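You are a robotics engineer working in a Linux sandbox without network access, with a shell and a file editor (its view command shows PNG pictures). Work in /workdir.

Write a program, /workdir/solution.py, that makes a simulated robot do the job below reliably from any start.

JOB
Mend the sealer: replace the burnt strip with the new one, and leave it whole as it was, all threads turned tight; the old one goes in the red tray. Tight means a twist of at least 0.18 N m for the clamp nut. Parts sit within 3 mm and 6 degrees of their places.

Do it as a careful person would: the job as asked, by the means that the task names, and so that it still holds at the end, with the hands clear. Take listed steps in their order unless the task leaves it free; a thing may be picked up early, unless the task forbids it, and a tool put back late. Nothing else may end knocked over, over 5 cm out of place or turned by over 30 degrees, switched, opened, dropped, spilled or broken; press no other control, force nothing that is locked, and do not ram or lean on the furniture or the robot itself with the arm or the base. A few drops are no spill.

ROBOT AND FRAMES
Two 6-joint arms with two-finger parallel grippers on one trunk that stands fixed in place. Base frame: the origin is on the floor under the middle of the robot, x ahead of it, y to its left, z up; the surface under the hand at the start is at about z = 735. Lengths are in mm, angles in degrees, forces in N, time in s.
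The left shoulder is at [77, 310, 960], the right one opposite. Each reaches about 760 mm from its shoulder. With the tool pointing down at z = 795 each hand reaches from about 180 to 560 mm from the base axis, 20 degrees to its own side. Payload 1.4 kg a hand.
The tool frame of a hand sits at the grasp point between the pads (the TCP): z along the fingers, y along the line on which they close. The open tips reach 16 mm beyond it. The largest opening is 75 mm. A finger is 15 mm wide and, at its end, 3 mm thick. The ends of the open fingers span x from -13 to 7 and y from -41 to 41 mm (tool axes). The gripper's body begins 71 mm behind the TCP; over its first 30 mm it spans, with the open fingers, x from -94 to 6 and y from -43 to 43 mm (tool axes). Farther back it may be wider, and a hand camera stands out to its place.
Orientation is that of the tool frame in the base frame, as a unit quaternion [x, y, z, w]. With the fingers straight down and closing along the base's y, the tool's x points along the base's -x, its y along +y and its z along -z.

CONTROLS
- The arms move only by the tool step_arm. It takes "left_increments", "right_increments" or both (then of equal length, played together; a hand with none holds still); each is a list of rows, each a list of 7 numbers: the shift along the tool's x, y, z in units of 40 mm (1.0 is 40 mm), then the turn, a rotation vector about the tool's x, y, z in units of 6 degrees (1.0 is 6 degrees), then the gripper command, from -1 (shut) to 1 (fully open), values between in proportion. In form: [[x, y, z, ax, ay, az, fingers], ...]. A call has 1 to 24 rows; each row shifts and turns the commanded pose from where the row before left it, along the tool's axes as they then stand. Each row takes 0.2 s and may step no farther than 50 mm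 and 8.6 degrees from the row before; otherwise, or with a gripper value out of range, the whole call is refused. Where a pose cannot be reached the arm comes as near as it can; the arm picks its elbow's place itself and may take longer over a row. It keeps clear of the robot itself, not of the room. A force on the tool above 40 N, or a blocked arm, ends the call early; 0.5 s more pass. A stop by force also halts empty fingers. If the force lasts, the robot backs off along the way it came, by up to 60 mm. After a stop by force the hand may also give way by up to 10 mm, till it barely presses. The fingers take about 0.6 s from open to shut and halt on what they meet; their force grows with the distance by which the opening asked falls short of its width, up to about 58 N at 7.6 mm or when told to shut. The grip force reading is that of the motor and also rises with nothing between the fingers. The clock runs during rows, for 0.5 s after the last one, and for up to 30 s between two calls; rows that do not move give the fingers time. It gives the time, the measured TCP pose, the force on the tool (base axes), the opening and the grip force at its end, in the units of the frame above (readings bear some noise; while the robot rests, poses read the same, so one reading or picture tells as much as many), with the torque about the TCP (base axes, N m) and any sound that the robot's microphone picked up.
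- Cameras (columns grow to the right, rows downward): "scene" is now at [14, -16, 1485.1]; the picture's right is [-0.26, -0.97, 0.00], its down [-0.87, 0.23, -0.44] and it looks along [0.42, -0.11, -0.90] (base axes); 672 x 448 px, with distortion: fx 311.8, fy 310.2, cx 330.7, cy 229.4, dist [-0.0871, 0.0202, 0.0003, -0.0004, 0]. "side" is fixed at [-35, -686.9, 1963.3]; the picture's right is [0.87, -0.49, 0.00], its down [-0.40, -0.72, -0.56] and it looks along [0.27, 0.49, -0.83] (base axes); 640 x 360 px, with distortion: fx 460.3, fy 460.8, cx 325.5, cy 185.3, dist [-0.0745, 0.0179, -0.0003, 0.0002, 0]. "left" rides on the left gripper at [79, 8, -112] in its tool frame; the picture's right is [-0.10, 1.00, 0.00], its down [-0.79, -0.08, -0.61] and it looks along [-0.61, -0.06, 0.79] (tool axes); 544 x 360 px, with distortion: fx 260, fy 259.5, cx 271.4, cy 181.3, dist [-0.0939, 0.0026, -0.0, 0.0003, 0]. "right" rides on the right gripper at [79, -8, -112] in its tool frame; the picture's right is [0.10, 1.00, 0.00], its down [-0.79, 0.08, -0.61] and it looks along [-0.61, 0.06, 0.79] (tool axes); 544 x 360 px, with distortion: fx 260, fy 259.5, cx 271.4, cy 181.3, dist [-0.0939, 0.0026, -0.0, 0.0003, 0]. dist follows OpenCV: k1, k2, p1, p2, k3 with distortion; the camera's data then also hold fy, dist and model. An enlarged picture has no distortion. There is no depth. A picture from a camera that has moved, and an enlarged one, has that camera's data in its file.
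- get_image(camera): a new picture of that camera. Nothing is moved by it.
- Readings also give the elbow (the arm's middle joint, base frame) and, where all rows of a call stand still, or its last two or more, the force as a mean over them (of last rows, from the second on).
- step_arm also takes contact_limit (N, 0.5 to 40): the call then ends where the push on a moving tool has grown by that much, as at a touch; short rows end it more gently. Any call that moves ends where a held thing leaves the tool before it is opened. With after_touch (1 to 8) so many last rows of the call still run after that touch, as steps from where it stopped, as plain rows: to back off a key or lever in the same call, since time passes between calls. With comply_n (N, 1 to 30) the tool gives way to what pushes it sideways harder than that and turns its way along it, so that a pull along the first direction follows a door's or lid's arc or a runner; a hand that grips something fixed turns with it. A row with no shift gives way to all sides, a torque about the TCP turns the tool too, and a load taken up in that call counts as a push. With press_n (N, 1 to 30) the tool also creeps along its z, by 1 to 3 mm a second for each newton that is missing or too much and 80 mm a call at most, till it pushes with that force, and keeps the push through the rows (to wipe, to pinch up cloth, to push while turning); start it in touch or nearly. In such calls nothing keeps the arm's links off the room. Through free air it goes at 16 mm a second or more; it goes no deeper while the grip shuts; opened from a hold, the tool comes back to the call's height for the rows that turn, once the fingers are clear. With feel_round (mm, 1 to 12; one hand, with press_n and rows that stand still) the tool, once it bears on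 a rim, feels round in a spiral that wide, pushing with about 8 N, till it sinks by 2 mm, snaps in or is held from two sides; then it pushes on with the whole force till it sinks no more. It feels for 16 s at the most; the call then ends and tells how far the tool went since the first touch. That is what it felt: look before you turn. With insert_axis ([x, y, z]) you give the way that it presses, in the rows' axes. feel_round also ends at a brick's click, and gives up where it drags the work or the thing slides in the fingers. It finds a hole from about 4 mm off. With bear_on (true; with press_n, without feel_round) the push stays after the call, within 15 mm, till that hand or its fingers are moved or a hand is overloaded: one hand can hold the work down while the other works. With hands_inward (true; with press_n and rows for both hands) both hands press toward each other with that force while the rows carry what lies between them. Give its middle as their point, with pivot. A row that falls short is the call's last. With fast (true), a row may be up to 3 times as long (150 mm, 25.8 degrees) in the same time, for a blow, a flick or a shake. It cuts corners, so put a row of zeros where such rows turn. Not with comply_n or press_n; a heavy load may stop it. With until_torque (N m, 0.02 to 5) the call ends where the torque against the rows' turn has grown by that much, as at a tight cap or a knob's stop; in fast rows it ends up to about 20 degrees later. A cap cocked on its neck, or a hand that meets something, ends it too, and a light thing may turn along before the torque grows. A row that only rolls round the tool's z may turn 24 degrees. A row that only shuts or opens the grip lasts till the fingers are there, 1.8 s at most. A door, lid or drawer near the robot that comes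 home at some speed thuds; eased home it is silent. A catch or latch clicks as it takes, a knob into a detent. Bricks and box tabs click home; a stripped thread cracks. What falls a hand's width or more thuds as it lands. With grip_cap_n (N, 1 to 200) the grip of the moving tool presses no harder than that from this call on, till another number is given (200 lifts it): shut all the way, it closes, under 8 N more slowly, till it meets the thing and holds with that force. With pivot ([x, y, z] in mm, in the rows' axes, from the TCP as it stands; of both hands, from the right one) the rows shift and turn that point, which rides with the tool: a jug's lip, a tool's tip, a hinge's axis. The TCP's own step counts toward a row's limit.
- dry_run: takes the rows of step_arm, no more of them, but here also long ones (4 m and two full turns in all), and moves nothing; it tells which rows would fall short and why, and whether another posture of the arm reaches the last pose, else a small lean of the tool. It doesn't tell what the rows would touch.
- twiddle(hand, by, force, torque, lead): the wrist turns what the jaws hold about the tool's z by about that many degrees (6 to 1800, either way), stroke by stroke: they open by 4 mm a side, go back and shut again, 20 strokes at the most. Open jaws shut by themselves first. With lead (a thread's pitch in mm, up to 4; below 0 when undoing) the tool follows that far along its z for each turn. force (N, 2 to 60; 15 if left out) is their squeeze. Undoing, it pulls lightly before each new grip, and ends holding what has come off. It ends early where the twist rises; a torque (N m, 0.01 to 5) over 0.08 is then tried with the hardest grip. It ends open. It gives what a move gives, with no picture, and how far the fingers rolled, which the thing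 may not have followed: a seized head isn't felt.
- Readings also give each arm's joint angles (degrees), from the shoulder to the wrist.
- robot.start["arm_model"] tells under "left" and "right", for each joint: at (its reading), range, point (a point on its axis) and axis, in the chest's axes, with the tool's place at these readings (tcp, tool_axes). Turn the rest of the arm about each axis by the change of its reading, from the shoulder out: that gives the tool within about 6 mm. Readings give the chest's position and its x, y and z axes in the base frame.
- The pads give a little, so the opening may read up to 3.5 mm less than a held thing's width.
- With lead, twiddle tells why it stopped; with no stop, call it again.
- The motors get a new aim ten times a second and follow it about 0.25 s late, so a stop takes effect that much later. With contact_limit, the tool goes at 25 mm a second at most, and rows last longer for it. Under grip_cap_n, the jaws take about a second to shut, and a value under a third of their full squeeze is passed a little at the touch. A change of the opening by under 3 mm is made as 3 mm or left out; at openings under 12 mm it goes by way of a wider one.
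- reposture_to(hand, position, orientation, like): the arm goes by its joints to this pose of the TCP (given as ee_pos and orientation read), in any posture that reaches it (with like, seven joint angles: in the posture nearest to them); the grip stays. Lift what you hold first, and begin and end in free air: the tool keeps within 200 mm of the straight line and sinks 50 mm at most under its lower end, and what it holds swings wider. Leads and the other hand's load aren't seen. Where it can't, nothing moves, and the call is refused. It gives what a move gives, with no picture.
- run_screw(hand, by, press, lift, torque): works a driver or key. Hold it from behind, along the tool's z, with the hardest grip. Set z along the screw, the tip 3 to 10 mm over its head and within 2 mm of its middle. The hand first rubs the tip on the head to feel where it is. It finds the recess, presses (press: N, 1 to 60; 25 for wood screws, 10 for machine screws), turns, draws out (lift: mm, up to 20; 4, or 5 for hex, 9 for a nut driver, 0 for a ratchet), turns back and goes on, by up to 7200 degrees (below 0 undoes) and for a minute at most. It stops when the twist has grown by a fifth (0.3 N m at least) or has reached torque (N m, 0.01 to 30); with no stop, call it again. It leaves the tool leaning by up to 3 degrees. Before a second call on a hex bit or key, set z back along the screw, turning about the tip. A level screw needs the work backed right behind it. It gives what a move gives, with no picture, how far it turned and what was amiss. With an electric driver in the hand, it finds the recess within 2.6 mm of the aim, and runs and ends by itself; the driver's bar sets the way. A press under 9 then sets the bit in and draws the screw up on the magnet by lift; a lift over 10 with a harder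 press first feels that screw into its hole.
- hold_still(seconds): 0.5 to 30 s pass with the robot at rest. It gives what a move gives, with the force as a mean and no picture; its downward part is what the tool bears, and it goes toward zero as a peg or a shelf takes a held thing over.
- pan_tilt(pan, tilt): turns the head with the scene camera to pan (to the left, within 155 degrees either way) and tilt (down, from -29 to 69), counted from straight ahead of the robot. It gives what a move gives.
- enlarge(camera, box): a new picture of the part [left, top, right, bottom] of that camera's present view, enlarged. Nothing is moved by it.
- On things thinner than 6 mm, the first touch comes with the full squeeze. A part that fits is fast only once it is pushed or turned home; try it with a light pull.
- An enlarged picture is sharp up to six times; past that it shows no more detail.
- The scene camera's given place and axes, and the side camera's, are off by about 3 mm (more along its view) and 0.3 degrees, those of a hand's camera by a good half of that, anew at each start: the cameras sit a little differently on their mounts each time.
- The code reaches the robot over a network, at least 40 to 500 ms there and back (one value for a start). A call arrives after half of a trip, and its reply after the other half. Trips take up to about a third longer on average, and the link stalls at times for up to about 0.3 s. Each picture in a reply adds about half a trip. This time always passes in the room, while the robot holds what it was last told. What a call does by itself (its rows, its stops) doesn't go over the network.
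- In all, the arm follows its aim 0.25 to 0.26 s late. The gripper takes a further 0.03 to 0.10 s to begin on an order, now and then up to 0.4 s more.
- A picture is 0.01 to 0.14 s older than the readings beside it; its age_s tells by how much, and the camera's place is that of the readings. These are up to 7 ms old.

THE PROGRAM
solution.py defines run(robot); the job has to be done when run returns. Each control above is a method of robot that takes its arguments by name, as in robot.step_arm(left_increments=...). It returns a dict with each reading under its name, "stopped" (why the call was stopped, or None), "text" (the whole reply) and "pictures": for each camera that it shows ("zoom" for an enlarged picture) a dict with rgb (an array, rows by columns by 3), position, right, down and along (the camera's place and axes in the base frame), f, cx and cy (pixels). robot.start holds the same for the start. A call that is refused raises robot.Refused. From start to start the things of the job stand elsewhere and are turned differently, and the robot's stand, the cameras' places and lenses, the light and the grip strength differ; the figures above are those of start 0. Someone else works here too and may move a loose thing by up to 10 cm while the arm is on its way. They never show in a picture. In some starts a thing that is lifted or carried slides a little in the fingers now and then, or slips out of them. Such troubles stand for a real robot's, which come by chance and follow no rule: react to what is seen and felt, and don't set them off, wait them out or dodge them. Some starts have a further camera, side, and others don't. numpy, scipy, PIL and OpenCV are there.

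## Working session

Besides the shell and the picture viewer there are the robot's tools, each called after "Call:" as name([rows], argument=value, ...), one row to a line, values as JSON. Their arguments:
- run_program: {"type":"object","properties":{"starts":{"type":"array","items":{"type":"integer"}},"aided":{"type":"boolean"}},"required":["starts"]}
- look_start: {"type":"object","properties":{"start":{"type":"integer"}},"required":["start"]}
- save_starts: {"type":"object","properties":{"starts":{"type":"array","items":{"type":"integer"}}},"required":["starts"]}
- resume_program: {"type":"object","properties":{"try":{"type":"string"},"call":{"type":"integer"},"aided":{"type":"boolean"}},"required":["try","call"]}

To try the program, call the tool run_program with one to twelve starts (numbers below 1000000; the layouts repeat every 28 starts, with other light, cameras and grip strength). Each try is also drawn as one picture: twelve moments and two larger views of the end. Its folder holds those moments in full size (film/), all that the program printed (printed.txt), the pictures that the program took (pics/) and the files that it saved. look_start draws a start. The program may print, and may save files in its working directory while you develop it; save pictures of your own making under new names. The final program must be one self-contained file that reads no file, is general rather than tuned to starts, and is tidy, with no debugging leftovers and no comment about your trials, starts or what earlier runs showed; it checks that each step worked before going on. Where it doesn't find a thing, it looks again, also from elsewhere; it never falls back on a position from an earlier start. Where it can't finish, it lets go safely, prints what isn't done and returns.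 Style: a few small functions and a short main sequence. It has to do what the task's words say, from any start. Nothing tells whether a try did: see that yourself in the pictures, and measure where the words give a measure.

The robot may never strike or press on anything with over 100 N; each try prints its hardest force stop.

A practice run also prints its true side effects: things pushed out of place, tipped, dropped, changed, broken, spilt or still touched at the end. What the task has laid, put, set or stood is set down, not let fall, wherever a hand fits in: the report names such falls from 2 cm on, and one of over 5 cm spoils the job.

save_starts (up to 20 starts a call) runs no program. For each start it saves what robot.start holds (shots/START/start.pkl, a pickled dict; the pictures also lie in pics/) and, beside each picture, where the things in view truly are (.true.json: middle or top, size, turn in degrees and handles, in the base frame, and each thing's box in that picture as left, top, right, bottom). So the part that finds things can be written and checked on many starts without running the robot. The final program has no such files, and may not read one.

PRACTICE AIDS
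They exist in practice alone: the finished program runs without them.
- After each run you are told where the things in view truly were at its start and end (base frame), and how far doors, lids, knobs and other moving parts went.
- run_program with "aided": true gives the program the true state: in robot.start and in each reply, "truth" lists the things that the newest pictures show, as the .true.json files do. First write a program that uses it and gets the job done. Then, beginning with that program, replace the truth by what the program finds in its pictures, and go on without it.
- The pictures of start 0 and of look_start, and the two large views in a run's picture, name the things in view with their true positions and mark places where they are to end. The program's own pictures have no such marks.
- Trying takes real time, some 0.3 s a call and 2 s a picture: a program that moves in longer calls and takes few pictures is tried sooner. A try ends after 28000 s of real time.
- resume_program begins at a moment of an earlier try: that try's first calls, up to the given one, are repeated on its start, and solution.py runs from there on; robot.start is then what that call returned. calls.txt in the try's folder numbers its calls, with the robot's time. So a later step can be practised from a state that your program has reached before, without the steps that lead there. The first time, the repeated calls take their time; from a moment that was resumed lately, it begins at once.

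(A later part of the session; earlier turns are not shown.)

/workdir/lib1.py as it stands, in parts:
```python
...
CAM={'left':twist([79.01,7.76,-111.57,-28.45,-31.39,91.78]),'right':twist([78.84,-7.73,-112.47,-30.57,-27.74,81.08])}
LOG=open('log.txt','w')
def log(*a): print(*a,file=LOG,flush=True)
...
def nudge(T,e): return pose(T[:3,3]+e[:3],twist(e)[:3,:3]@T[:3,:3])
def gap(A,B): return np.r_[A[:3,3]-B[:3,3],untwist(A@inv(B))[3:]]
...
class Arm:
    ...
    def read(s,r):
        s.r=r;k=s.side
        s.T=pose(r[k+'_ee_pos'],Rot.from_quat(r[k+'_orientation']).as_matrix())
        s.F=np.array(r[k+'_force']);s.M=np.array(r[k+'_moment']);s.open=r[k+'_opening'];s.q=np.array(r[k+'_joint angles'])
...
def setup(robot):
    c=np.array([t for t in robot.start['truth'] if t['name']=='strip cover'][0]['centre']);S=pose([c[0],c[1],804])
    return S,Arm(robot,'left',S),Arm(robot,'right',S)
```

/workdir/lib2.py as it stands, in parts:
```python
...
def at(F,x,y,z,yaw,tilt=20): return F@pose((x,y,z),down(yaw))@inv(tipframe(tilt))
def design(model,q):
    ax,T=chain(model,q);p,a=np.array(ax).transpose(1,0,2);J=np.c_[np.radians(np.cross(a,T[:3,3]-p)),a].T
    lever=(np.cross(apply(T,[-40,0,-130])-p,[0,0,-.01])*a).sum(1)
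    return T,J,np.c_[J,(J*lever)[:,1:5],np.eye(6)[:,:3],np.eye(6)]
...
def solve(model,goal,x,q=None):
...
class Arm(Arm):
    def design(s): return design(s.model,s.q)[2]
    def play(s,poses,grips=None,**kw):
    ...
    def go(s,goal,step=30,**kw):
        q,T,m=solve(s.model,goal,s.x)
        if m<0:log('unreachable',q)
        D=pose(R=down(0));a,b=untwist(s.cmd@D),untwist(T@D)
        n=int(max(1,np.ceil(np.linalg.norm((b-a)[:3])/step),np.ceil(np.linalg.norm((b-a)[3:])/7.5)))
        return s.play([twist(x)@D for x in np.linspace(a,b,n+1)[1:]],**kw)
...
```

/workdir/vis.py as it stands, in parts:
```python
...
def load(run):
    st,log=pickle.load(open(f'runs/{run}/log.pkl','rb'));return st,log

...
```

```bash
cd /workdir && cat runs/011_start0/log.txt | cut -c1-220 | head -150; cat runs/011_start0/printed.txt | head; ls runs/011_start0/pics | head -40
```

```text
look [-2.49  2.52  7.06  0.92 -2.95  0.33] 244 tip [ -36.99 -119.54  118.58]
look [-1.39 -1.94 -5.53 -0.29 -0.1  -0.  ] 170 tip [  -2.63 -120.58   56.46]
settle 11 [ 1.48  0.69  1.11  0.17 -0.47 -0.06]
look [-0.75  3.86  0.16 -0.12  0.26 -0.08] 155 tip [  -2.32 -117.29   43.89]
settle 11 [-0.23 -0.81  0.66 -0.19  0.09 -0.04]
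look [-0.11 -0.42  0.04 -0.15  0.1  -0.12] 128 tip [   0.13 -119.62   19.37]
grip 0 25.6 28.4 [0.8 0.8 0.5]
shut tip [   1.08 -119.     19.89] lag [-0.52  1.68 -4.2   0.38  0.07  0.2 ] F [0.8 0.8 0.5] M [ 0.14 -0.08  0.03] open 25.6
turned tip [  -0.85 -116.45   19.8 ] lag [-0.88  3.4  -0.36  0.39 -0.35 -0.09] F [-5.9 -0.2 -0.8] M [ 0.05  0.1  -0.07] open 25.6
look [ 0.46 -2.49  0.13  0.25 -0.24  0.03] 116 tip [  -0.22 -118.63   19.92]
[('clamp nut', [445.0, 70.0, 826.0], -90.0, 0), ('clamp nut', [445.0, -170.0, 827.0], 31.0, 0)]
pull tip [  -0.98 -118.96   20.45] lag [ -1.58   3.1  -11.76   0.33  -0.13   0.11] F [-6.2 -0.6 -6.6] M [-0.02  0.04 -0.05] open 25.6
grip 42 41.6 0.1 [ 0.3  0.5 -1.1]
open tip [  -0.12 -118.43   20.1 ] lag [-0.78  3.6  -0.16  0.39 -0.4   0.22] F [ 0.3  0.5 -1.1] M [ 0.03  0.   -0.02] open 41.6
back tip [  -1.09 -120.2    22.92] lag [-1.14 -0.31  1.87  0.65 -0.07  0.2 ] F [-5.9 -2.8  0.2] M [ 0.09 -0.01  0.06] open 41.6
settle 1 [ 0.64  0.2   0.02  0.06 -0.06 -0.22]
grip 0 25.6 27.9 [-2.6 -2.9  0. ]
shut tip [   0.33 -119.85   21.66] lag [-0.54 -0.11  2.23  0.39 -0.03 -0.11] F [-2.6 -2.9  0. ] M [ 0.15 -0.13  0.  ] open 25.6
turned tip [  -0.38 -119.64   21.78] lag [-0.54  0.34  0.64  0.01 -0.54 -0.38] F [-5.  -0.4 -1. ] M [-0.05  0.29 -0.12] open 25.6
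look [-0.25 -0.79 -0.25  0.2  -0.13  0.03] 116 tip [  -0.54 -120.3    21.58]
[('clamp nut', [445.0, 70.0, 826.0], -90.0, 0), ('clamp nut', [445.0, -170.0, 827.0], 151.0, 0)]
pull tip [  -1.54 -120.71   22.04] lag [ -1.44  -0.06 -10.86  -0.04  -0.38   0.14] F [-5.5 -0.6 -6.5] M [ 0.    0.14 -0.1 ] open 25.6
grip 42 41.6 0.0 [-3.4 -0.7 -0.8]
open tip [  -1.33 -120.67   21.65] lag [-1.24 -0.06  0.74  0.12 -0.39  0.13] F [-3.4 -0.7 -0.8] M [ 0.01 -0.03  0.  ] open 41.6
back tip [  -0.42 -120.4    22.99] lag [-0.46 -0.41  1.93  0.17 -0.19  0.03] F [-0.8 -1.1 -0.4] M [ 0.04 -0.01  0.08] open 41.6
settle 3 [ 0.26 -0.67 -0.54 -0.24 -0.02 -0.03]
grip 0 25.6 27.8 [-2.9 -2.6  0.1]
shut tip [  -0.05 -120.53   21.32] lag [-1.42 -0.43  2.62  0.31 -0.09 -0.01] F [-2.9 -2.6  0.1] M [ 0.13 -0.06  0.02] open 25.6
turned tip [  -0.74 -120.14   21.54] lag [-0.94 -0.12  0.41 -0.27 -0.65 -0.43] F [-4.  -0.7 -0.7] M [-0.06  0.1  -0.02] open 25.6
look [ 0.1  -0.35 -0.23  0.02 -0.02 -0.16] 112 tip [  -0.61 -120.47   21.32]
[('clamp nut', [445.0, 70.0, 826.0], -90.0, 0), ('clamp nut', [445.0, -170.0, 827.0], -87.0, 0)]
pull tip [  -1.44 -120.7    21.88] lag [ -1.74  -0.32 -10.99  -0.35  -0.61  -0.17] F [-2.6  0.8 -6.9] M [-0.06  0.08 -0.1 ] open 25.6
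grip 42 41.6 0.0 [-1.2 -0.4 -0.5]
open tip [  -1.42 -120.14   21.6 ] lag [-1.64  0.18  0.71 -0.08 -0.4  -0.06] F [-1.2 -0.4 -0.5] M [-0.03 -0.03 -0.02] open 41.6
back tip [  -1.3  -119.76   21.55] lag [-1.36  0.16  0.51  0.4  -0.14  0.16] F [-5.  -3.9 -0.7] M [0.08 0.   0.11] open 41.6
settle 1 [ 0.76 -0.13 -0.38 -0.38  0.14 -0.18]
grip 0 25.6 27.5 [-3.  -3.1  0.6]
shut tip [  -0.66 -120.32   21.28] lag [-1.74 -0.23  0.76  0.42 -0.03  0.25] F [-3.  -3.1  0.6] M [ 0.09 -0.08  0.04] open 25.6
turned tip [  -0.74 -121.23   21.65] lag [-0.93 -1.15  0.58 -0.41 -0.49 -0.54] F [ 0.   0.5 -0.7] M [-0.12  0.13 -0.09] open 25.6
look [-0.11 -0.05 -0.05  0.07 -0.    0.03] 112 tip [  -0.85 -121.25   21.62]
[('clamp nut', [445.0, 70.0, 826.0], -90.0, 0), ('clamp nut', [445.0, -170.0, 828.0], 33.0, 0)]
pull tip [  -1.42 -121.56   22.1 ] lag [ -1.43  -1.45 -10.92  -0.41  -0.4   -0.11] F [-6.   0.2 -9.1] M [-0.1  -0.01 -0.1 ] open 25.6
grip 42 41.6 0.1 [-2.7 -0.6 -0.2]
open tip [  -0.91 -120.72   21.62] lag [-0.93 -0.65  0.58 -0.33 -0.51  0.04] F [-2.7 -0.6 -0.2] M [-0.04 -0.04 -0.01] open 41.6
back tip [  -0.42 -120.1    24.37] lag [-0.48 -0.17  2.27  0.42 -0.26  0.06] F [-6.  -2.8  0. ] M [0.1  0.01 0.06] open 41.6
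settle 1 [ 0.08 -0.1  -0.31 -0.28 -0.03 -0.02]
grip 0 25.6 27.9 [-2.1 -1.9  1.8]
shut tip [  -0.84 -119.88   21.91] lag [-1.17 -0.04  1.88  0.33  0.04  0.01] F [-2.1 -1.9  1.8] M [ 0.15 -0.05  0.03] open 25.6
turned tip [  -1.03 -121.17   21.88] lag [-1.15 -1.08 -0.15 -0.51 -0.38 -0.07] F [-6.  -0.7 -0.9] M [ 0.09 -0.1  -0.07] open 25.6
look [ 0.14 -0.45  0.21 -0.    0.04 -0.15] 115 tip [  -0.88 -121.6    22.06]
[('clamp nut', [445.0, 70.0, 826.0], -90.0, 0), ('clamp nut', [445.0, -170.0, 828.0], 154.0, 0)]
pull tip [  -1.64 -121.91   22.63] lag [ -1.85  -1.38 -11.55  -0.51  -0.26   0.2 ] F [-5.5 -1.7 -6.8] M [ 0.    0.16 -0.04] open 25.6
grip 42 41.6 0.1 [-3.   0.   0.7]
open tip [  -0.7  -121.91   22.35] lag [-0.95 -1.38  0.15 -0.42 -0.33  0.1 ] F [-3.   0.   0.7] M [-0.05 -0.05 -0.03] open 41.6
back tip [  -0.18 -120.01   24.3 ] lag [-0.24 -0.09  2.26  0.53 -0.09  0.33] F [-3.9 -2.1  0.1] M [0.06 0.   0.02] open 41.6
settle 1 [ 0.53 -0.52  0.17 -0.    0.07  0.14]
grip 0 25.6 28.3 [-4.  -1.7  0.3]
shut tip [  -1.2  -120.43   22.1 ] lag [-1.32 -0.52  2.02  0.25  0.14  0.09] F [-4.  -1.7  0.3] M [0.   0.01 0.  ] open 25.6
turned tip [  -0.98 -122.29   22.01] lag [-1.11 -2.1   0.04 -1.09 -0.35 -0.29] F [-2.9 -0.5 -0.8] M [-0.17  0.2  -0.03] open 25.6
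look [-0.03  0.08 -0.03  0.01 -0.03 -0.02] 114 tip [  -1.   -122.21   21.98]
[('clamp nut', [445.0, 70.0, 826.0], -90.0, 0), ('clamp nut', [445.0, -170.0, 828.0], -86.0, 0)]
pull tip [  -1.74 -122.11   22.44] lag [ -1.81  -2.   -11.46  -1.08  -0.19  -0.26] F [-1.7 -0.8 -7.2] M [-0.08  0.23 -0.08] open 25.6
grip 42 41.6 0.1 [-1.2 -0.3 -0.3]
open tip [  -1.45 -120.9    22.13] lag [-1.51 -0.9   0.14 -0.6  -0.27 -0.1 ] F [-1.2 -0.3 -0.3] M [-0.04 -0.02 -0.01] open 41.6
back tip [  -0.32 -119.5    23.79] lag [-0.36  0.39  1.73  0.53 -0.12  0.31] F [-3.9 -2.8 -0.7] M [ 0.09 -0.02  0.01] open 41.6
settle 1 [ 0.57 -0.   -0.42 -0.04 -0.01  0.16]
grip 0 25.6 28.0 [-2.8 -0.9  0.7]
shut tip [  -1.04 -120.31   22.34] lag [-1.26 -0.03  1.88  0.4   0.16  0.07] F [-2.8 -0.9  0.7] M [ 0.03 -0.06  0.02] open 25.6
turned tip [  -0.79 -122.91   22.51] lag [-0.93 -2.71  0.5  -0.93 -0.42 -0.14] F [-3.8 -0.7  1.3] M [-0.09 -0.06 -0.08] open 25.6
look [-0.22  0.64  0.08  0.07 -0.1   0.11] 116 tip [  -0.97 -122.24   22.59]
[('clamp nut', [445.0, 70.0, 826.0], -90.0, 0), ('clamp nut', [445.0, -170.0, 829.0], 35.0, 0)]
pull tip [  -1.79 -122.13   23.18] lag [ -1.73  -2.61 -10.9   -0.84  -0.38   0.03] F [-5.1 -0.9 -6.9] M [-0.11  0.05 -0.08] open 25.6
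grip 42 41.6 0.0 [-3.1 -1.2  0.3]
open tip [  -1.23 -120.21   23.2 ] lag [-1.13 -0.81  1.1  -0.42 -0.35  0.11] F [-3.1 -1.2  0.3] M [-0.02 -0.01  0.  ] open 41.6
back tip [  -0.62 -119.77   25.34] lag [-0.65  0.13  2.29  0.54 -0.1   0.15] F [-5.8 -3.4  0.8] M [ 0.05 -0.01  0.05] open 41.6
settle 1 [-0.04  0.38 -0.32  0.04  0.03 -0.03]
grip 0 25.6 28.3 [-2.3 -2.   1.6]
shut tip [  -0.37 -120.6    22.77] lag [-0.88 -0.51  1.69  0.3   0.06  0.29] F [-2.3 -2.   1.6] M [ 0.01 -0.02  0.03] open 25.6
turned tip [  -0.89 -120.5    22.82] lag [-0.93 -0.37 -0.13 -0.76 -0.09 -0.13] F [-4.   0.  -1.7] M [ 0.01 -0.2  -0.05] open 25.6
look [ 0.08 -0.68 -0.05  0.01 -0.   -0.01] 116 tip [  -0.8  -121.15   22.77]
[('clamp nut', [445.0, 70.0, 826.0], -90.0, 0), ('clamp nut', [445.0, -170.0, 829.0], 155.0, 0)]
pull tip [  -1.34 -121.84   23.17] lag [ -1.43  -1.07 -11.73  -0.68  -0.04   0.05] F [-5.8 -0.6 -8.3] M [-0.06  0.02 -0.07] open 25.6
grip 42 41.6 0.0 [-1.7 -0.3  0.3]
open tip [  -0.79 -121.34   23.07] lag [-0.93 -0.57  0.17 -0.68 -0.22  0.09] F [-1.7 -0.3  0.3] M [-0.07 -0.03  0.03] open 41.6
back tip [   0.44 -119.81   25.28] lag [ 0.32  0.09  2.14  0.52 -0.44  0.29] F [-3.4 -2.8 -0.4] M [0.04 0.02 0.03] open 41.6
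settle 5 [ 0.28 -0.31  0.86  0.03  0.16  0.22]
grip 0 25.6 27.7 [-0.6  0.1  3.1]
shut tip [  -1.45 -120.97   21.65] lag [-0.42  1.14  3.09  0.16 -0.17  0.05] F [-0.6  0.1  3.1] M [-0.02 -0.02 -0.04] open 25.6
turned tip [  -1.11 -122.95   21.97] lag [-1.25 -2.72 -0.98 -1.28 -0.35 -0.25] F [-2.  -0.7 -1.1] M [-0.08  0.05 -0.04] open 25.6
look [-0.06  0.11 -0.15 -0.04  0.01  0.01] 114 tip [  -1.19 -122.87   21.82]
[('clamp nut', [445.0, 70.0, 826.0], -90.0, 0), ('clamp nut', [445.0, -170.0, 829.0], -85.0, 0)]
pull tip [  -1.74 -123.17   22.08] lag [ -1.75  -3.02 -12.68  -1.26  -0.24   0.09] F [-6.6 -0.3 -7.8] M [-0.08  0.08 -0.12] open 25.6
grip 42 41.6 0.2 [-3.  -0.7 -0.4]
open tip [  -1.37 -121.58   22.23] lag [-1.35 -1.52 -0.58 -0.84 -0.19  0.02] F [-3.  -0.7 -0.4] M [-0.08 -0.02 -0.03] open 41.6
back tip [   0.39 -120.39   25.56] lag [ 0.34 -0.43  2.5   0.35 -0.15  0.24] F [-4.7 -1.9 -0.1] M [ 0.06 -0.02  0.05] open 41.6
settle 3 [ 0.36 -0.29  0.63  0.09 -0.12  0.21]
grip 0 25.6 28.4 [-0.3 -0.4  1.2]
shut tip [  -1.05 -120.82   22.12] lag [ 0.15 -0.39  3.19  0.28 -0.09 -0.05] F [-0.3 -0.4  1.2] M [ 0.03 -0.01  0.02] open 25.6
turned tip [  -1.08 -121.09   22.27] lag [-1.23 -0.93 -0.72 -1.07 -0.46 -0.19] F [-7.8 -1.2 -1.3] M [-0.05 -0.09 -0.09] open 25.6
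look [ 0.18 -0.65  0.19 -0.01  0.06 -0.06] 112 tip [  -0.92 -121.72   22.45]
[('clamp nut', [445.0, 70.0, 826.0], -90.0, 0), ('clamp nut', [445.0, -170.0, 830.0], 35.0, 0)]
pull tip [  -1.5  -123.06   23.11] lag [ -1.73  -2.23 -12.02  -1.12  -0.26   0.17] F [-4.8 -0.4 -7.5] M [-0.1   0.07 -0.07] open 25.6
grip 42 41.6 0.0 [-4.  -0.5 -1. ]
open tip [  -1.19 -121.68   22.76] lag [-1.43 -0.93 -0.42 -0.64 -0.31  0.16] F [-4.  -0.5 -1. ] M [-0.09 -0.02  0.  ] open 41.6
back tip [   0.83 -119.43   27.05] lag [ 0.7   0.45  2.89  0.53 -0.49  0.51] F [-2.6 -1.6  0.4] M [-0.03  0.01  0.03] open 41.6
settle 1 [ 0.01 -0.14 -0.46 -0.08 -0.12 -0.03]
grip 0 25.6 28.3 [-2.8 -2.5  0.8]
shut tip [  -1.51 -120.61   24.45] lag [-0.87 -0.22  3.02  0.25  0.02  0.24] F [-2.8 -2.5  0.8] M [ 0.11 -0.19  0.03] open 25.6
turned tip [  -1.16 -123.17   24.42] lag [-1.27 -2.95  0.47 -1.15 -0.36  0.01] F [-5.8 -1.4 -1. ] M [-0.14 -0.27 -0.1 ] open 25.6
look [ 0.08  0.61  0.1  -0.05 -0.06  0.05] 118 tip [  -1.08 -122.6    24.5 ]
[('clamp nut', [445.0, 70.0, 826.0], -90.0, 0), ('clamp nut', [445.0, -170.0, 830.0], 156.0, 0)]
pull tip [  -1.26 -123.15   24.91] lag [ -1.37  -3.45 -11.03  -1.28  -0.05   0.23] F [-5.7 -0.5 -8.3] M [-0.09 -0.21 -0.1 ] open 25.6
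grip 42 41.6 0.0 [-2.3 -0.2 -0.2]
open tip [  -1.4  -121.14   24.86] lag [-1.47 -1.55  0.87 -0.86 -0.02  0.31] F [-2.3 -0.2 -0.2] M [-0.07 -0.03  0.04] open 41.6
back tip [   0.31 -120.11   25.9 ] lag [ 0.18 -0.18  1.77  0.46 -0.45  0.18] F [-2.7 -1.2 -0.4] M [ 0.05 -0.03  0.02] open 41.6
settle 1 [-0.17 -0.61 -0.25 -0.11 -0.14  0.18]
grip 0 25.6 28.2 [-3.2 -1.6 -0.7]
shut tip [  -0.6  -120.81   24.05] lag [-0.37 -0.98  1.68  0.27 -0.04  0.03] F [-3.2 -1.6 -0.7] M [ 0.01 -0.06  0.02] open 25.6
turned tip [  -0.42 -122.06   24.45] lag [-0.59 -1.89  0.44 -0.94 -0.44 -0.45] F [-7.  -1.7 -1. ] M [-0.1  -0.13 -0.1 ] open 25.6
look [-0.44  0.44 -0.28 -0.02  0.08  0.33] 117 tip [  -0.95 -121.66   24.21]
[('clamp nut', [445.0, 70.0, 826.0], -90.0, 0), ('clamp nut', [445.0, -170.0, 830.0], -84.0, 0)]
pull tip [  -1.73 -121.25   24.66] lag [ -1.29  -1.49 -11.06  -0.93  -0.37   0.14] F [ -6.1  -0.9 -10.6] M [-0.17  0.01 -0.03] open 25.6
grip 42 41.6 0.1 [-3.7  0.2 -0.4]
open tip [  -0.78 -120.45   24.83] lag [-0.29 -0.79  1.04 -0.44 -0.26  0.16] F [-3.7  0.2 -0.4] M [-0.03  0.02  0.02] open 41.6
back tip [   0.09 -119.8    26.13] lag [ 0.    0.1   2.03  0.53 -0.32  0.22] F [-4.6 -1.5 -0.4] M [-0.01 -0.04  0.02] open 41.6
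settle 1 [-0.68 -0.12 -0.66  0.03  0.25  0.01]
grip 0 25.6 27.9 [-3.7 -1.4  0.8]
shut tip [  -0.21 -120.89   24.03] lag [-0.11 -0.76  1.85 -0.01  0.13  0.22] F [-3.7 -1.4  0.8] M [ 0.03 -0.04  0.04] open 25.6
turned tip [  -0.79 -120.19   24.12] lag [-0.88 -0.1   0.12 -0.69 -0.32 -0.14] F [-5.2 -1.2 -0.1] M [-0.07 -0.21 -0.07] open 25.6
look [ 0.13  0.1   0.19  0.09 -0.02 -0.1 ] 115 tip [  -0.63 -120.04   24.31]
[('clamp nut', [445.0, 70.0, 826.0], -90.0, 0), ('clamp nut', [445.0, -170.0, 831.0], 36.0, 0)]
pull tip [  -1.1  -120.39   24.95] lag [ -1.28  -0.4  -11.18  -0.75  -0.14   0.31] F [-8.1 -1.7 -4.8] M [-0.02 -0.1  -0.07] open 25.6
grip 42 41.6 0.0 [-3.8 -0.1  0. ]
open tip [  -0.22 -119.82   25.49] lag [-0.38  0.1   1.32 -0.58 -0.14  0.22] F [-3.8 -0.1  0. ] M [-0.08 -0.05 -0.01] open 41.6
back tip [   0.06 -119.38   27.26] lag [ 0.05  0.53  2.22  0.57 -0.08  0.09] F [-2.2 -1.7 -0.2] M [ 0.09 -0.02  0.05] open 41.6
settle 1 [-0.03 -0.43 -0.5  -0.01 -0.12 -0.12]
grip 0 25.6 28.2 [-0.5  0.   1. ]
shut tip [  -1.03 -120.11   25.13] lag [-0.92  0.3   2.05  0.3   0.23  0.07] F [-0.5  0.   1. ] M [ 0.05  0.03 -0.01] open 25.6
turned tip [  -0.89 -121.44   25.48] lag [-0.93 -1.27  0.51 -0.92 -0.17 -0.04] F [-0.9 -0.8 -0.4] M [-0.11 -0.05 -0.07] open 25.6
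look [-0.07 -0.09 -0.12 -0.01 -0.04 -0.14] 117 tip [  -0.92 -121.53   25.35]
[('clamp nut', [445.0, 70.0, 826.0], -90.0, 0), ('clamp nut', [445.0, -170.0, 831.0], 156.0, 0)]
pull tip [  -1.45 -121.63   25.59] lag [ -1.43  -1.37 -11.19  -0.92  -0.02   0.07] F [-5.7 -0.9 -6.9] M [-0.13  0.06 -0.14] open 25.6
grip 42 41.6 0.0 [-2.5 -0.4 -0.2]
open tip [  -0.76 -120.32   25.97] lag [-0.73 -0.17  1.11 -0.43 -0.08  0.14] F [-2.5 -0.4 -0.2] M [-0.02 -0.05 -0.04] open 41.6
back tip [   0.99 -120.22   27.39] lag [ 0.9  -0.26  2.29  0.32 -0.39 -0.03] F [-6.6 -3.2 -0.1] M [-0.02 -0.03  0.05] open 41.6
settle 1 [ 0.21 -0.44 -0.72 -0.17  0.09 -0.04]
look [ 0.15  2.11  0.74 -0.25 -0.05 -0.01] 144 tip [   0.07 -117.77   26.37]
000_left.json
000_left.png
000_right.json
000_right.png
000_scene.json
000_scene.png
000_side.json
000_side.png
002_right.json
002_right.png
005_right.json
005_right.png
021_right.json
021_right.png
037_right.json
037_right.png
038_zoom.json
038_zoom.png
042_right.json
042_right.png
053_right.json
053_right.png
065_right.json
065_right.png
075_right.json
075_right.png
085_right.json
085_right.png
095_right.json
095_right.png
105_right.json
105_right.png
114_right.json
114_right.png
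129_right.json
129_right.png
140_right.json
140_right.png
150_right.json
150_right.png
```

View /workdir/runs/011_start0/film.png

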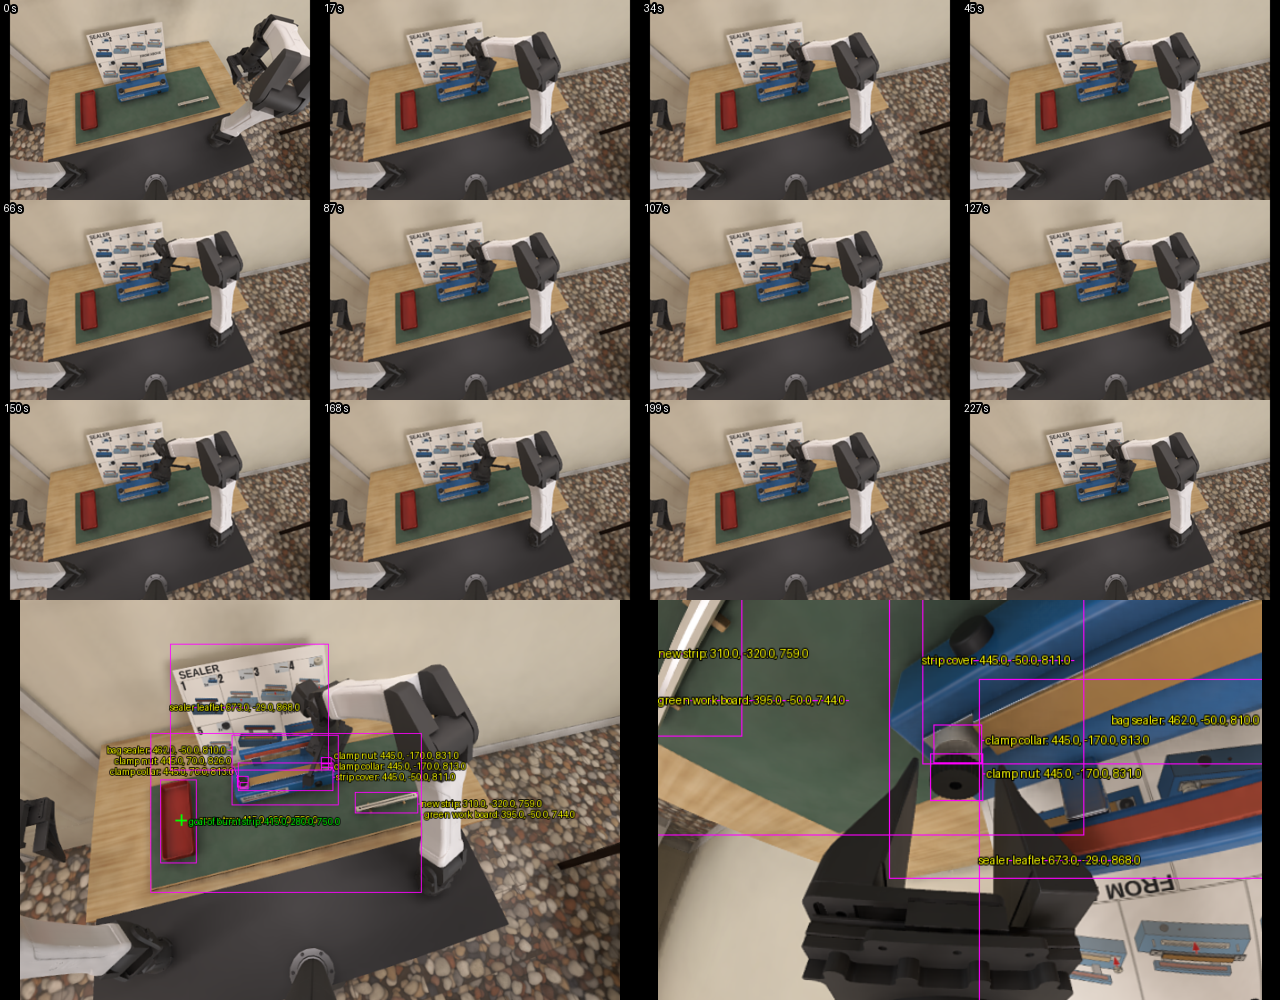

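View /workdir/start0/pics/000_scene.png

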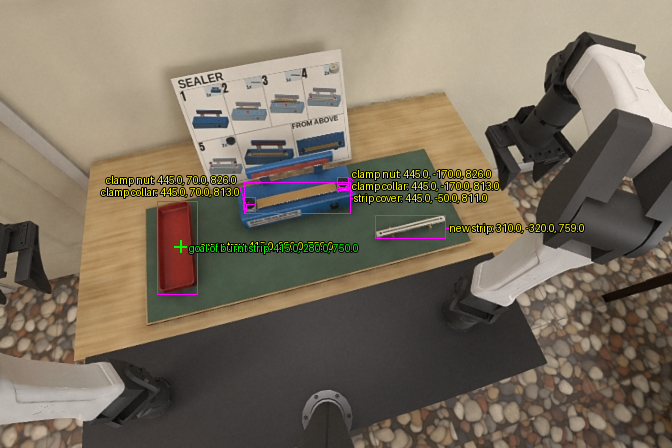

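```bash
cd /workdir && cat > exp.py <<'EOF'
def run(robot):
    S,L,R=setup(robot);rng=np.random.default_rng(1);D=[]
    for A,sg in((R,-1),(L,1)):
        for goal in (at(S,0,sg*120,90,-sg*20),at(S,-130,sg*200,20,-sg*80)):
            A.go(goal);D.append((A.side,'go',A.cmd,A.T,A.q,A.F,A.M));c0=A.cmd
            for k in range(24):
                J=design(A.model,A.q)[1]
                dq=rng.uniform(-1,1,6)*[1,1,1,1.5,1.5,1.5]
                r=A.play([nudge(c0,J@dq)]);D.append((A.side,'rnd',A.cmd,A.T,A.q,A.F,A.M))
                if k%6==0:
                    A.read(robot.hold_still(seconds=1));D.append((A.side,'still',A.cmd,A.T,A.q,A.F,A.M))
        A.go(at(S,-180,sg*380,160,0))
    pickle.dump((robot.start['arm_model'],D),open('d.pkl','wb'))
    r=R.play([nudge(R.cmd,np.r_[0,-40.*k,40.*k*0.5,0,0,0]) for k in range(1,16)]);log(r['text']);log({k:v for k,v in r.items() if k not in('text','truth')})
    r=robot.reposture_to(hand='right',position=[300,-400,950],orientation=[0,1,0,0]);log(r['text'])
EOF
cat vis.py lib1.py lib2.py exp.py > solution.py
```

```text
(no output)
```

Call:
run_program(starts=[0,7], aided=true)

```text
start 0: the program ran to its end; ended at 126 s after 120 calls; force stops 0; side effects: none; picture: runs/012_start0/film.png
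truly, at the start (base frame, mm): new strip middle [310.0, -320.0, 759.0], turned -90.0 degrees; strip cover middle [445.0, -50.0, 811.0], turned -90.0 degrees; clamp collar middle [445.0, 70.0, 813.0], turned -90.0 degrees; clamp collar middle [445.0, -170.0, 813.0], turned -90.0 degrees; clamp nut middle [445.0, 70.0, 826.0], turned -90.0 degrees; clamp nut middle [445.0, -170.0, 826.0], turned -90.0 degrees; red tray top [415.0, 280.0, 750.0], turned -90.0 degrees; scrap tray middle [415.0, 280.0, 759.0], turned -90.0 degrees
truly, at the end (base frame, mm): new strip middle [310.0, -320.0, 759.0], turned -90.0 degrees; strip cover middle [445.0, -50.0, 811.0], turned -90.0 degrees; clamp collar middle [445.0, 70.0, 813.0], turned -90.0 degrees; clamp collar middle [445.0, -170.0, 813.0], turned -90.0 degrees; clamp nut middle [445.0, 70.0, 826.0], turned -90.0 degrees; clamp nut middle [445.0, -170.0, 826.0], turned -90.0 degrees; red tray top [415.0, 280.0, 750.0], turned -90.0 degrees; scrap tray middle [415.0, 280.0, 759.0], turned -90.0 degrees; green work board middle [395.0, -50.0, 744.0], turned -90.0 degrees; bag sealer middle [462.0, -50.0, 810.0], turned -90.0 degrees

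start 7: the program ran to its end; ended at 131 s after 120 calls; force stops 0; side effects: none; picture: runs/012_start7/film.png
truly, at the start (base frame, mm): new strip middle [260.0, -420.0, 759.0], turned -90.0 degrees; strip cover middle [395.0, -150.0, 811.0], turned -90.0 degrees; clamp collar middle [395.0, -30.0, 813.0], turned -90.0 degrees; clamp collar middle [395.0, -270.0, 813.0], turned -90.0 degrees; clamp nut middle [395.0, -30.0, 826.0], turned -90.0 degrees; clamp nut middle [395.0, -270.0, 826.0], turned -90.0 degrees; red tray top [365.0, 180.0, 750.0], turned -90.0 degrees; bag sealer middle [412.0, -150.0, 810.0], turned -90.0 degrees; green work board middle [345.0, -150.0, 744.0], turned -90.0 degrees; scrap tray middle [365.0, 180.0, 759.0], turned -90.0 degrees; sealer leaflet middle [620.0, -150.0, 868.0], turned -90.0 degrees
truly, at the end (base frame, mm): new strip middle [260.0, -420.0, 759.0], turned -90.0 degrees; strip cover middle [395.0, -150.0, 811.0], turned -90.0 degrees; clamp collar middle [395.0, -30.0, 813.0], turned -90.0 degrees; clamp collar middle [395.0, -270.0, 813.0], turned -90.0 degrees; clamp nut middle [395.0, -30.0, 826.0], turned -90.0 degrees; clamp nut middle [395.0, -270.0, 826.0], turned -90.0 degrees; red tray top [365.0, 180.0, 750.0], turned -90.0 degrees; scrap tray middle [365.0, 180.0, 759.0], turned -90.0 degrees; bag sealer middle [412.0, -150.0, 810.0], turned -90.0 degrees; green work board middle [345.0, -150.0, 744.0], turned -90.0 degrees; sealer leaflet middle [620.0, -150.0, 868.0], turned -90.0 degrees
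```

```bash
cd /workdir; cat runs/012_start0/log.txt; cat > t5.py <<'EOF'
import sys
exec(open('vis.py').read());exec(open('lib1.py').read().replace("LOG=open('log.txt','w')",""));exec(open('lib2.py').read())
for run in sys.argv[1:]:
    m,D=pickle.load(open(f'runs/{run}/d.pkl','rb'));prev=None
    for side,tag,cmd,T,q,F,M in D[:58]:
        J=design(m[side],q)[1];e=np.linalg.solve(J,gap(cmd,T))
        dq=np.linalg.solve(J,gap(T,prev)) if prev is not None else e*0;prev=T
        print(side[0],tag,'lag',e,'moved',dq,'tau',J.T@np.r_[F*1e-3*57.3,M])
EOF
python3 t5.py 012_start0
```

```text
clock: 124.3
left_ee_pos: [260.3, 327.6, 975.8]
left_orientation: [0.004, 0.986, -0.002, 0.169]
left_force: [-0.3, -0.4, -1.8]
left_moment: [-0.01, -0.04, 0.01]
left_opening: 75.0
left_gripper_force: 0.1
left_joint angles: [-8.6, -24.1, 0.0, 124.2, 60.6, 86.9, -8.5]
left_elbow: [-27.1, 287.0, 1200.9]
right_ee_pos: [257.0, -599.9, 1062.8]
right_orientation: [0.001, 0.985, -0.005, 0.174]
right_force: [-1.7, 4.0, -2.0]
right_moment: [-0.02, -0.02, -0.02]
right_opening: 75.0
right_gripper_force: 0.0
right_joint angles: [-58.7, 17.8, 0.0, 63.7, 87.2, 73.3, -56.9]
right_elbow: [112.2, -386.1, 1210.9]
right hand out of reach, approached as far as the arm can: row 5 (row 5: joint 4 at its end (1 is at the shoulder); short by 31.0 mm and 0.0 degrees)
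right joints allow a turn about the tool's z of: [10.0, -60.0]
chest position: [-0.1, 0.0, 960.0]
chest axes: [[1.0, 0.0, 0.0], [0.0, 1.0, 0.0], [0.0, 0.0, 1.0]]
head pan, tilt: [-15.0, 63.9]
{'stopped': None, 'clock': 124.3, 'left_ee_pos': [260.3, 327.6, 975.8], 'left_orientation': [0.004, 0.986, -0.002, 0.169], 'left_force': [-0.3, -0.4, -1.8], 'left_moment': [-0.01, -0.04, 0.01], 'left_opening': 75.0, 'left_gripper_force': 0.1, 'left_joint angles': [-8.6, -24.1, 0.0, 124.2, 60.6, 86.9, -8.5], 'left_elbow': [-27.1, 287.0, 1200.9], 'right_ee_pos': [257.0, -599.9, 1062.8], 'right_orientation': [0.001, 0.985, -0.005, 0.174], 'right_force': [-1.7, 4.0, -2.0], 'right_moment': [-0.02, -0.02, -0.02], 'right_opening': 75.0, 'right_gripper_force': 0.0, 'right_joint angles': [-58.7, 17.8, 0.0, 63.7, 87.2, 73.3, -56.9], 'right_elbow': [112.2, -386.1, 1210.9], 'right hand out of reach, approached as far as the arm can': 'row 5 (row 5: joint 4 at its end (1 is at the shoulder); short by 31.0 mm and 0.0 degrees)', "right joints allow a turn about the tool's z of": [10.0, -60.0], 'chest position': [-0.1, 0.0, 960.0], 'chest axes': [[1.0, 0.0, 0.0], [0.0, 1.0, 0.0], [0.0, 0.0, 1.0]], 'head pan, tilt': [-15.0, 63.9], 'pictures': {}}
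clock: 125.6
left_ee_pos: [260.3, 327.7, 975.9]
left_orientation: [0.004, 0.986, -0.002, 0.169]
left_force: [0.3, -0.4, -1.1]
left_moment: [0.01, -0.03, -0.02]
left_opening: 75.0
left_gripper_force: 0.1
left_joint angles: [-8.6, -24.1, 0.0, 124.2, 60.6, 86.9, -8.5]
left_elbow: [-27.1, 287.0, 1200.9]
right_ee_pos: [302.6, -400.3, 950.3]
right_orientation: [-0.003, 1.0, 0.004, 0.003]
right_force: [5.2, -3.1, 2.4]
right_moment: [0.07, 0.06, 0.02]
right_opening: 75.0
right_gripper_force: 0.0
right_joint angles: [-19.6, 7.1, 0.0, 103.7, 69.0, 89.4, -20.0]
right_elbow: [110.0, -318.1, 1222.1]
chest position: [-0.1, 0.0, 960.0]
chest axes: [[1.0, 0.0001, 0.0], [-0.0001, 1.0, 0.0], [0.0, 0.0, 1.0]]
head pan, tilt: [-15.0, 63.9]
r go lag [ 0.25  1.01 -0.9  -0.28  0.57  0.26] moved [ 0.  0. -0. -0.  0.  0.] tau [ 0.01 -0.01 -0.42 -0.33  0.01 -0.07]
r rnd lag [ 0.22  1.32 -1.07  0.4  -0.02  0.08] moved [ 0.05  0.6  -0.56  0.67  0.01 -0.05] tau [-0.11 -0.2   0.04  0.14  0.05 -0.01]
r still lag [ 0.22  1.32 -1.09  0.42 -0.02  0.08] moved [ 0.    0.    0.02 -0.02  0.    0.  ] tau [-0.03  0.4   1.05  0.71  0.05 -0.01]
r rnd lag [ 0.32  0.1  -0.14 -0.44  0.46  0.3 ] moved [ 0.52  0.17 -0.1  -1.95  0.87  0.07] tau [ 0.15  0.47  1.18  0.78 -0.09 -0.02]
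r rnd lag [-0.15  0.78 -0.6   0.23 -0.12  0.07] moved [-0.51  0.08 -0.07  0.65 -1.27 -0.16] tau [ 0.19  0.5   1.21  0.81 -0.11  0.07]
r rnd lag [-0.19 -0.1  -0.11  0.13  0.19  0.28] moved [-0.22 -0.16  0.37 -0.38  0.73  1.53] tau [-0.28 -0.25 -1.34 -1.03  0.13 -0.06]
r rnd lag [ 0.22  0.63 -0.28 -0.08 -0.16  0.19] moved [ 1.1   0.21 -0.26  0.13 -0.64  0.04] tau [-0.42 -0.39 -0.04  0.22  0.2  -0.1 ]
r rnd lag [-0.23 -0.46 -0.24  0.33  0.06  0.08] moved [-0.45 -0.11  0.12  1.13  1.14 -0.03] tau [ 0.32 -0.18 -0.99 -0.83 -0.14  0.04]
r rnd lag [-0.15  0.29 -0.55  0.19  0.13 -0.22] moved [-0.97  0.12 -0.   -2.08  0.04  0.16] tau [ 0.43 -0.14 -0.06  0.   -0.23  0.05]
r still lag [-0.15  0.29 -0.54  0.17  0.13 -0.22] moved [ 0.   -0.01 -0.02  0.02 -0.    0.  ] tau [ 0.38  0.04 -0.05 -0.05 -0.19  0.09]
r rnd lag [ 0.16 -0.27 -0.2   0.32 -0.22 -0.07] moved [ 0.78  0.01  0.44  1.18 -0.08 -0.45] tau [-0.06  0.21  0.42  0.21  0.02  0.04]
r rnd lag [-0.34  0.86 -0.59  0.29 -0.35  0.08] moved [-0.4  -0.01  0.09  0.85 -0.8  -0.03] tau [ 0.43 -0.31 -0.24 -0.01 -0.16  0.06]
r rnd lag [-0.12 -0.62 -0.2   0.07 -0.01 -0.41] moved [-0.12  0.01 -0.05  0.44  1.72 -0.49] tau [-0.02  0.12 -0.52 -0.56  0.03  0.05]
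r rnd lag [ 0.03 -0.54 -0.52 -0.19  0.01 -0.31] moved [ 0.02 -0.24 -0.12 -0.13 -0.16 -0.68] tau [-0.21  0.26  0.21  0.03  0.07 -0.01]
r rnd lag [ 0.03  0.54 -0.04  0.15 -0.02 -0.02] moved [-0.12  0.19 -0.1   0.32 -2.02  0.33] tau [ 0.05  0.62  1.84  1.26  0.09 -0.04]
r rnd lag [ 0.18  0.3  -0.68 -0.05  0.27  0.34] moved [ 1.19 -0.09  0.17 -2.63  1.39  0.86] tau [-0.05  0.28  0.34  0.17  0.06 -0.03]
r still lag [ 0.17  0.27 -0.64 -0.07  0.27  0.34] moved [ 0.01  0.03 -0.04  0.01  0.    0.01] tau [ 0.02  0.29  0.62  0.43 -0.05 -0.  ]
r rnd lag [ 0.15  0.67 -0.37  0.06  0.35 -0.2 ] moved [-0.1   0.47 -0.09  0.51  0.17 -1.52] tau [ 0.17  0.49  1.31  0.87 -0.13  0.03]
r rnd lag [ 0.12 -0.75 -0.2   0.15  0.03  0.15] moved [ 0.02 -0.21  0.14 -0.31 -0.89 -0.06] tau [ 0.01  0.14 -0.31 -0.39  0.01  0.07]
r rnd lag [ 0.01 -0.59 -0.79  0.06 -0.28  0.29] moved [-0.17  0.07 -0.24 -0.41 -0.03  0.18] tau [-0.04  0.83  0.82  0.26  0.06 -0.  ]
r rnd lag [-0.22  0.29 -0.42  0.28  0.1   0.07] moved [-0.95  0.08 -0.44  1.91  0.83  0.24] tau [ 0.    0.41  1.17  0.81 -0.01 -0.02]
r rnd lag [ 0.16  0.31  0.26 -0.3  -0.1  -0.26] moved [ 1.14 -0.01  0.12 -0.51 -0.16 -0.38] tau [-0.08 -0.87 -1.9  -1.17  0.04  0.03]
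r rnd lag [-0.01 -0.42 -1.06  0.25 -0.38  0.11] moved [ 0.43 -0.05  0.3  -1.46 -0.54  1.34] tau [-0.3   0.85  0.96  0.4   0.16 -0.05]
r still lag [-0.02 -0.44 -0.99  0.19 -0.38  0.11] moved [ 0.01  0.02 -0.07  0.05  0.    0.01] tau [ 0.03  0.62  0.83  0.43  0.03 -0.01]
r rnd lag [-0.22 -0.63 -0.5   0.23  0.28 -0.23] moved [-0.38 -0.07 -0.26  1.04  0.54 -0.58] tau [ 0.17  0.57  0.7   0.27 -0.08  0.08]
r rnd lag [-0.38  0.69  0.25  0.01 -0.31 -0.44] moved [-0.07  0.11 -0.06  0.06 -0.04 -0.06] tau [-0.31 -0.21  0.05  0.18  0.13 -0.  ]
r rnd lag [-0.18 -0.53 -0.63  0.    0.02  0.16] moved [-1.15 -0.02 -0.05 -0.12 -0.76  0.04] tau [ 0.38  0.44 -0.32 -0.52 -0.19  0.05]
r rnd lag [0.17 0.67 0.08 0.51 0.11 0.15] moved [1.39 0.   0.27 0.82 0.7  1.05] tau [-0.1  -0.44 -0.86 -0.52  0.   -0.01]
r rnd lag [-0.16  0.03 -0.62 -0.04 -0.06 -0.22] moved [-0.26  0.07 -0.71 -0.23 -0.98 -2.  ] tau [-0.01 -0.13 -0.55 -0.4  -0.04 -0.02]
r go lag [ 0.24 -0.7   0.19  0.43 -0.2   0.22] moved [-17.63  -7.69  27.51   6.18  -7.06 -79.98] tau [ 0.11 -0.03 -0.84 -0.69 -0.02 -0.1 ]
r rnd lag [ 0.21 -0.13 -0.33  0.52 -0.1   0.17] moved [ 0.05  0.01  0.12  0.71 -0.01 -1.  ] tau [ 0.04  0.08  0.11  0.05 -0.05  0.08]
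r still lag [ 0.25 -0.06 -0.42  0.65 -0.05  0.03] moved [-0.04 -0.08  0.09 -0.13 -0.06  0.14] tau [ 0.09  0.07  0.02 -0.04 -0.05  0.02]
r rnd lag [ 0.21 -0.28 -0.49  0.61 -0.22  0.48] moved [ 0.96 -0.52  0.06  0.21 -1.04  1.32] tau [-0.4  -0.02 -0.48 -0.43  0.3  -0.15]
r rnd lag [-0.32 -0.23 -0.39  0.46  0.15  0.31] moved [-1.   -0.04 -0.28  0.2   0.45  0.89] tau [ 0.14  0.44  0.84  0.34 -0.06  0.03]
r rnd lag [ 0.24  0.16  0.29 -0.2   0.21  0.08] moved [ 0.3   0.19 -0.06 -0.97 -0.06  0.12] tau [-0.06 -0.34 -0.12  0.16 -0.    0.  ]
r rnd lag [-0.    0.4   0.37 -0.19  0.57 -0.14] moved [-0.62  0.38  0.39  0.1   0.39 -1.46] tau [ 0.31 -0.35 -0.11  0.2  -0.27  0.07]
r rnd lag [-0.01 -0.4  -0.72  0.22  0.1  -0.24] moved [ 0.36 -0.16 -0.36 -0.02  1.46 -0.22] tau [-0.32  0.62  0.61  0.07  0.18  0.04]
r rnd lag [ 0.23 -0.36 -0.12  0.06 -0.12  0.32] moved [ 0.53 -0.08 -0.24  1.34 -2.65 -0.49] tau [-0.27 -0.06 -0.27 -0.23  0.27 -0.07]
r still lag [ 0.28 -0.37 -0.08  0.04 -0.12  0.2 ] moved [-0.05  0.01 -0.03  0.02  0.01  0.12] tau [-0.18  0.35  0.15 -0.19  0.15 -0.03]
r rnd lag [ 0.26 -0.2   0.19 -0.16  0.25  0.42] moved [ 0.53 -0.56  1.03 -0.65  2.    0.76] tau [-0.38 -0.12 -1.15 -0.88  0.24 -0.24]
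r rnd lag [-0.13  0.48 -0.71 -0.03 -0.26 -0.11] moved [-0.85  0.34 -0.75 -0.64 -0.81  0.13] tau [ 0.36  0.65  1.8   1.08 -0.18  0.22]
r rnd lag [-0.15  0.11 -0.3   0.37  0.38  0.15] moved [-0.48 -0.7   0.64 -0.57  0.62  0.08] tau [ 0.03 -0.3  -1.16 -0.78 -0.   -0.16]
r rnd lag [ 0.25  0.58 -0.13 -0.19  0.27 -0.02] moved [ 1.08  0.57 -0.11  0.28  0.1  -0.86] tau [-0.29 -0.37 -1.07 -0.63  0.21 -0.16]
r rnd lag [ 0.01  0.77 -0.14  0.13  0.03  0.42] moved [-1.38  0.3  -0.08  1.08 -0.51  0.57] tau [ 0.37  0.19  1.02  0.71 -0.19  0.11]
r rnd lag [-0.05 -0.18  0.01 -0.13 -0.25  0.54] moved [ 0.03 -0.65  0.16 -0.38 -0.82  0.99] tau [-0.07  0.06 -0.44 -0.39  0.13 -0.13]
r still lag [-0.05 -0.18  0.01 -0.13 -0.25  0.54] moved [ 0. -0. -0.  0. -0. -0.] tau [ 0.09 -0.16 -0.76 -0.53 -0.02 -0.12]
r rnd lag [-0.07  0.52 -0.49  0.01 -0.04 -0.26] moved [ 0.22 -0.03 -0.58  0.32  0.11 -1.72] tau [ 0.22  0.53  1.41  0.8  -0.09  0.14]
r rnd lag [-0.02 -0.24 -0.26 -0.1   0.37  0.25] moved [-0.26  0.11 -0.16 -0.41  0.14  1.96] tau [ 0.09 -0.08 -0.93 -0.73 -0.09 -0.15]
r rnd lag [ 0.18  0.24  0.31  0.34  0.47 -0.11] moved [ 1.69  0.8   0.44  0.33  1.37 -2.27] tau [ 0.05 -0.4   0.01  0.34 -0.09  0.06]
r rnd lag [-0.38 -0.5  -0.78  0.13 -0.38 -0.07] moved [-1.13 -0.12 -0.09 -0.46 -1.23  0.64] tau [ 0.01  0.63  0.59  0.05  0.1  -0.06]
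r rnd lag [ 0.05 -0.07  0.18  0.19  0.35 -0.28] moved [-0.11 -1.01  0.35  0.09  0.34 -0.52] tau [ 0.04 -0.49 -1.29 -0.74 -0.09 -0.11]
r rnd lag [ 0.03  0.71 -0.72 -0.35 -0.26  0.06] moved [ 0.29  0.44 -0.28 -0.25 -1.15 -0.19] tau [-0.18  0.2   1.07  0.79  0.2   0.09]
r still lag [ 0.06  0.7  -0.69 -0.39 -0.26  0.08] moved [-0.03  0.01 -0.03  0.04 -0.   -0.03] tau [-0.02  0.49  1.16  0.68  0.11  0.12]
r rnd lag [-0.12  0.23 -0.21  0.12  0.   -0.12] moved [-0.24 -0.09  0.16  0.94  0.65  0.04] tau [-0.05  0.18 -0.65 -0.76 -0.01 -0.14]
r rnd lag [ 0.17 -0.14 -0.6  -0.1   0.49  0.16] moved [ 0.91 -0.3  -0.38  0.49  0.8   0.65] tau [-0.18  0.24 -0.43 -0.54  0.08 -0.1 ]
r rnd lag [-0.27  0.73 -0.24 -0.04 -0.17 -0.17] moved [-0.93 -0.22  0.12 -0.32 -0.36 -0.43] tau [ 0.07 -0.35 -0.95 -0.56 -0.12 -0.03]
r rnd lag [ 0.14  1.03 -0.55 -0.44 -0.06  0.02] moved [ 1.1   0.23 -0.13 -1.93  0.05 -0.24] tau [ 0.06  0.49  1.29  0.77 -0.02  0.12]
r rnd lag [-0.21  0.81 -0.69  0.27  0.21  0.27] moved [-0.24  0.22 -0.01  1.36  0.63  2.25] tau [ 0.33  0.14  0.38  0.21 -0.25  0.05]
```

```bash
cd /workdir && python3 -c "import matplotlib; print(matplotlib.__version__)"; cat > t5.py <<'EOF'
import sys
exec(open('vis.py').read());exec(open('lib1.py').read().replace("LOG=open('log.txt','w')",""));exec(open('lib2.py').read())
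W=210;im=np.full((W*4,W*6,3),255,np.uint8);row=0
for run in sys.argv[1:]:
    m,D=pickle.load(open(f'runs/{run}/d.pkl','rb'));prev=None;k=-1
    for side,tag,cmd,T,q,F,M in D:
        J=design(m[side],q)[1];e=np.linalg.solve(J,gap(cmd,T))
        dq=np.linalg.solve(J,gap(T,prev)) if prev is not None else e*0;prev=T
        if tag=='go':k+=1
        if tag!='rnd':continue
        r=row+(side=='left')
        for j in range(6):
            x,y=e[j]+dq[j],dq[j];sc=45 if j<3 else 35
            cv2.line(im,(j*W,r*W+W//2),(j*W+W-8,r*W+W//2),(200,200,200));cv2.line(im,(j*W+W//2,r*W),(j*W+W//2,r*W+W-8),(200,200,200))
            cv2.line(im,(j*W+W//2-100,r*W+W//2+100),(j*W+W//2+100,r*W+W//2-100),(200,200,200))
            cv2.circle(im,(int(j*W+W//2+x*sc),int(r*W+W//2-y*sc)),2,(255,0,0) if k%2 else (0,0,255),-1)
    row+=2
cv2.imwrite('tmp/a.png',im)
EOF
python3 t5.py 012_start0 012_start7
```

```text
Traceback (most recent call last):
  File "<string>", line 1, in <module>
    import matplotlib; print(matplotlib.__version__)
    ^^^^^^^^^^^^^^^^^
ModuleNotFoundError: No module named 'matplotlib'
```

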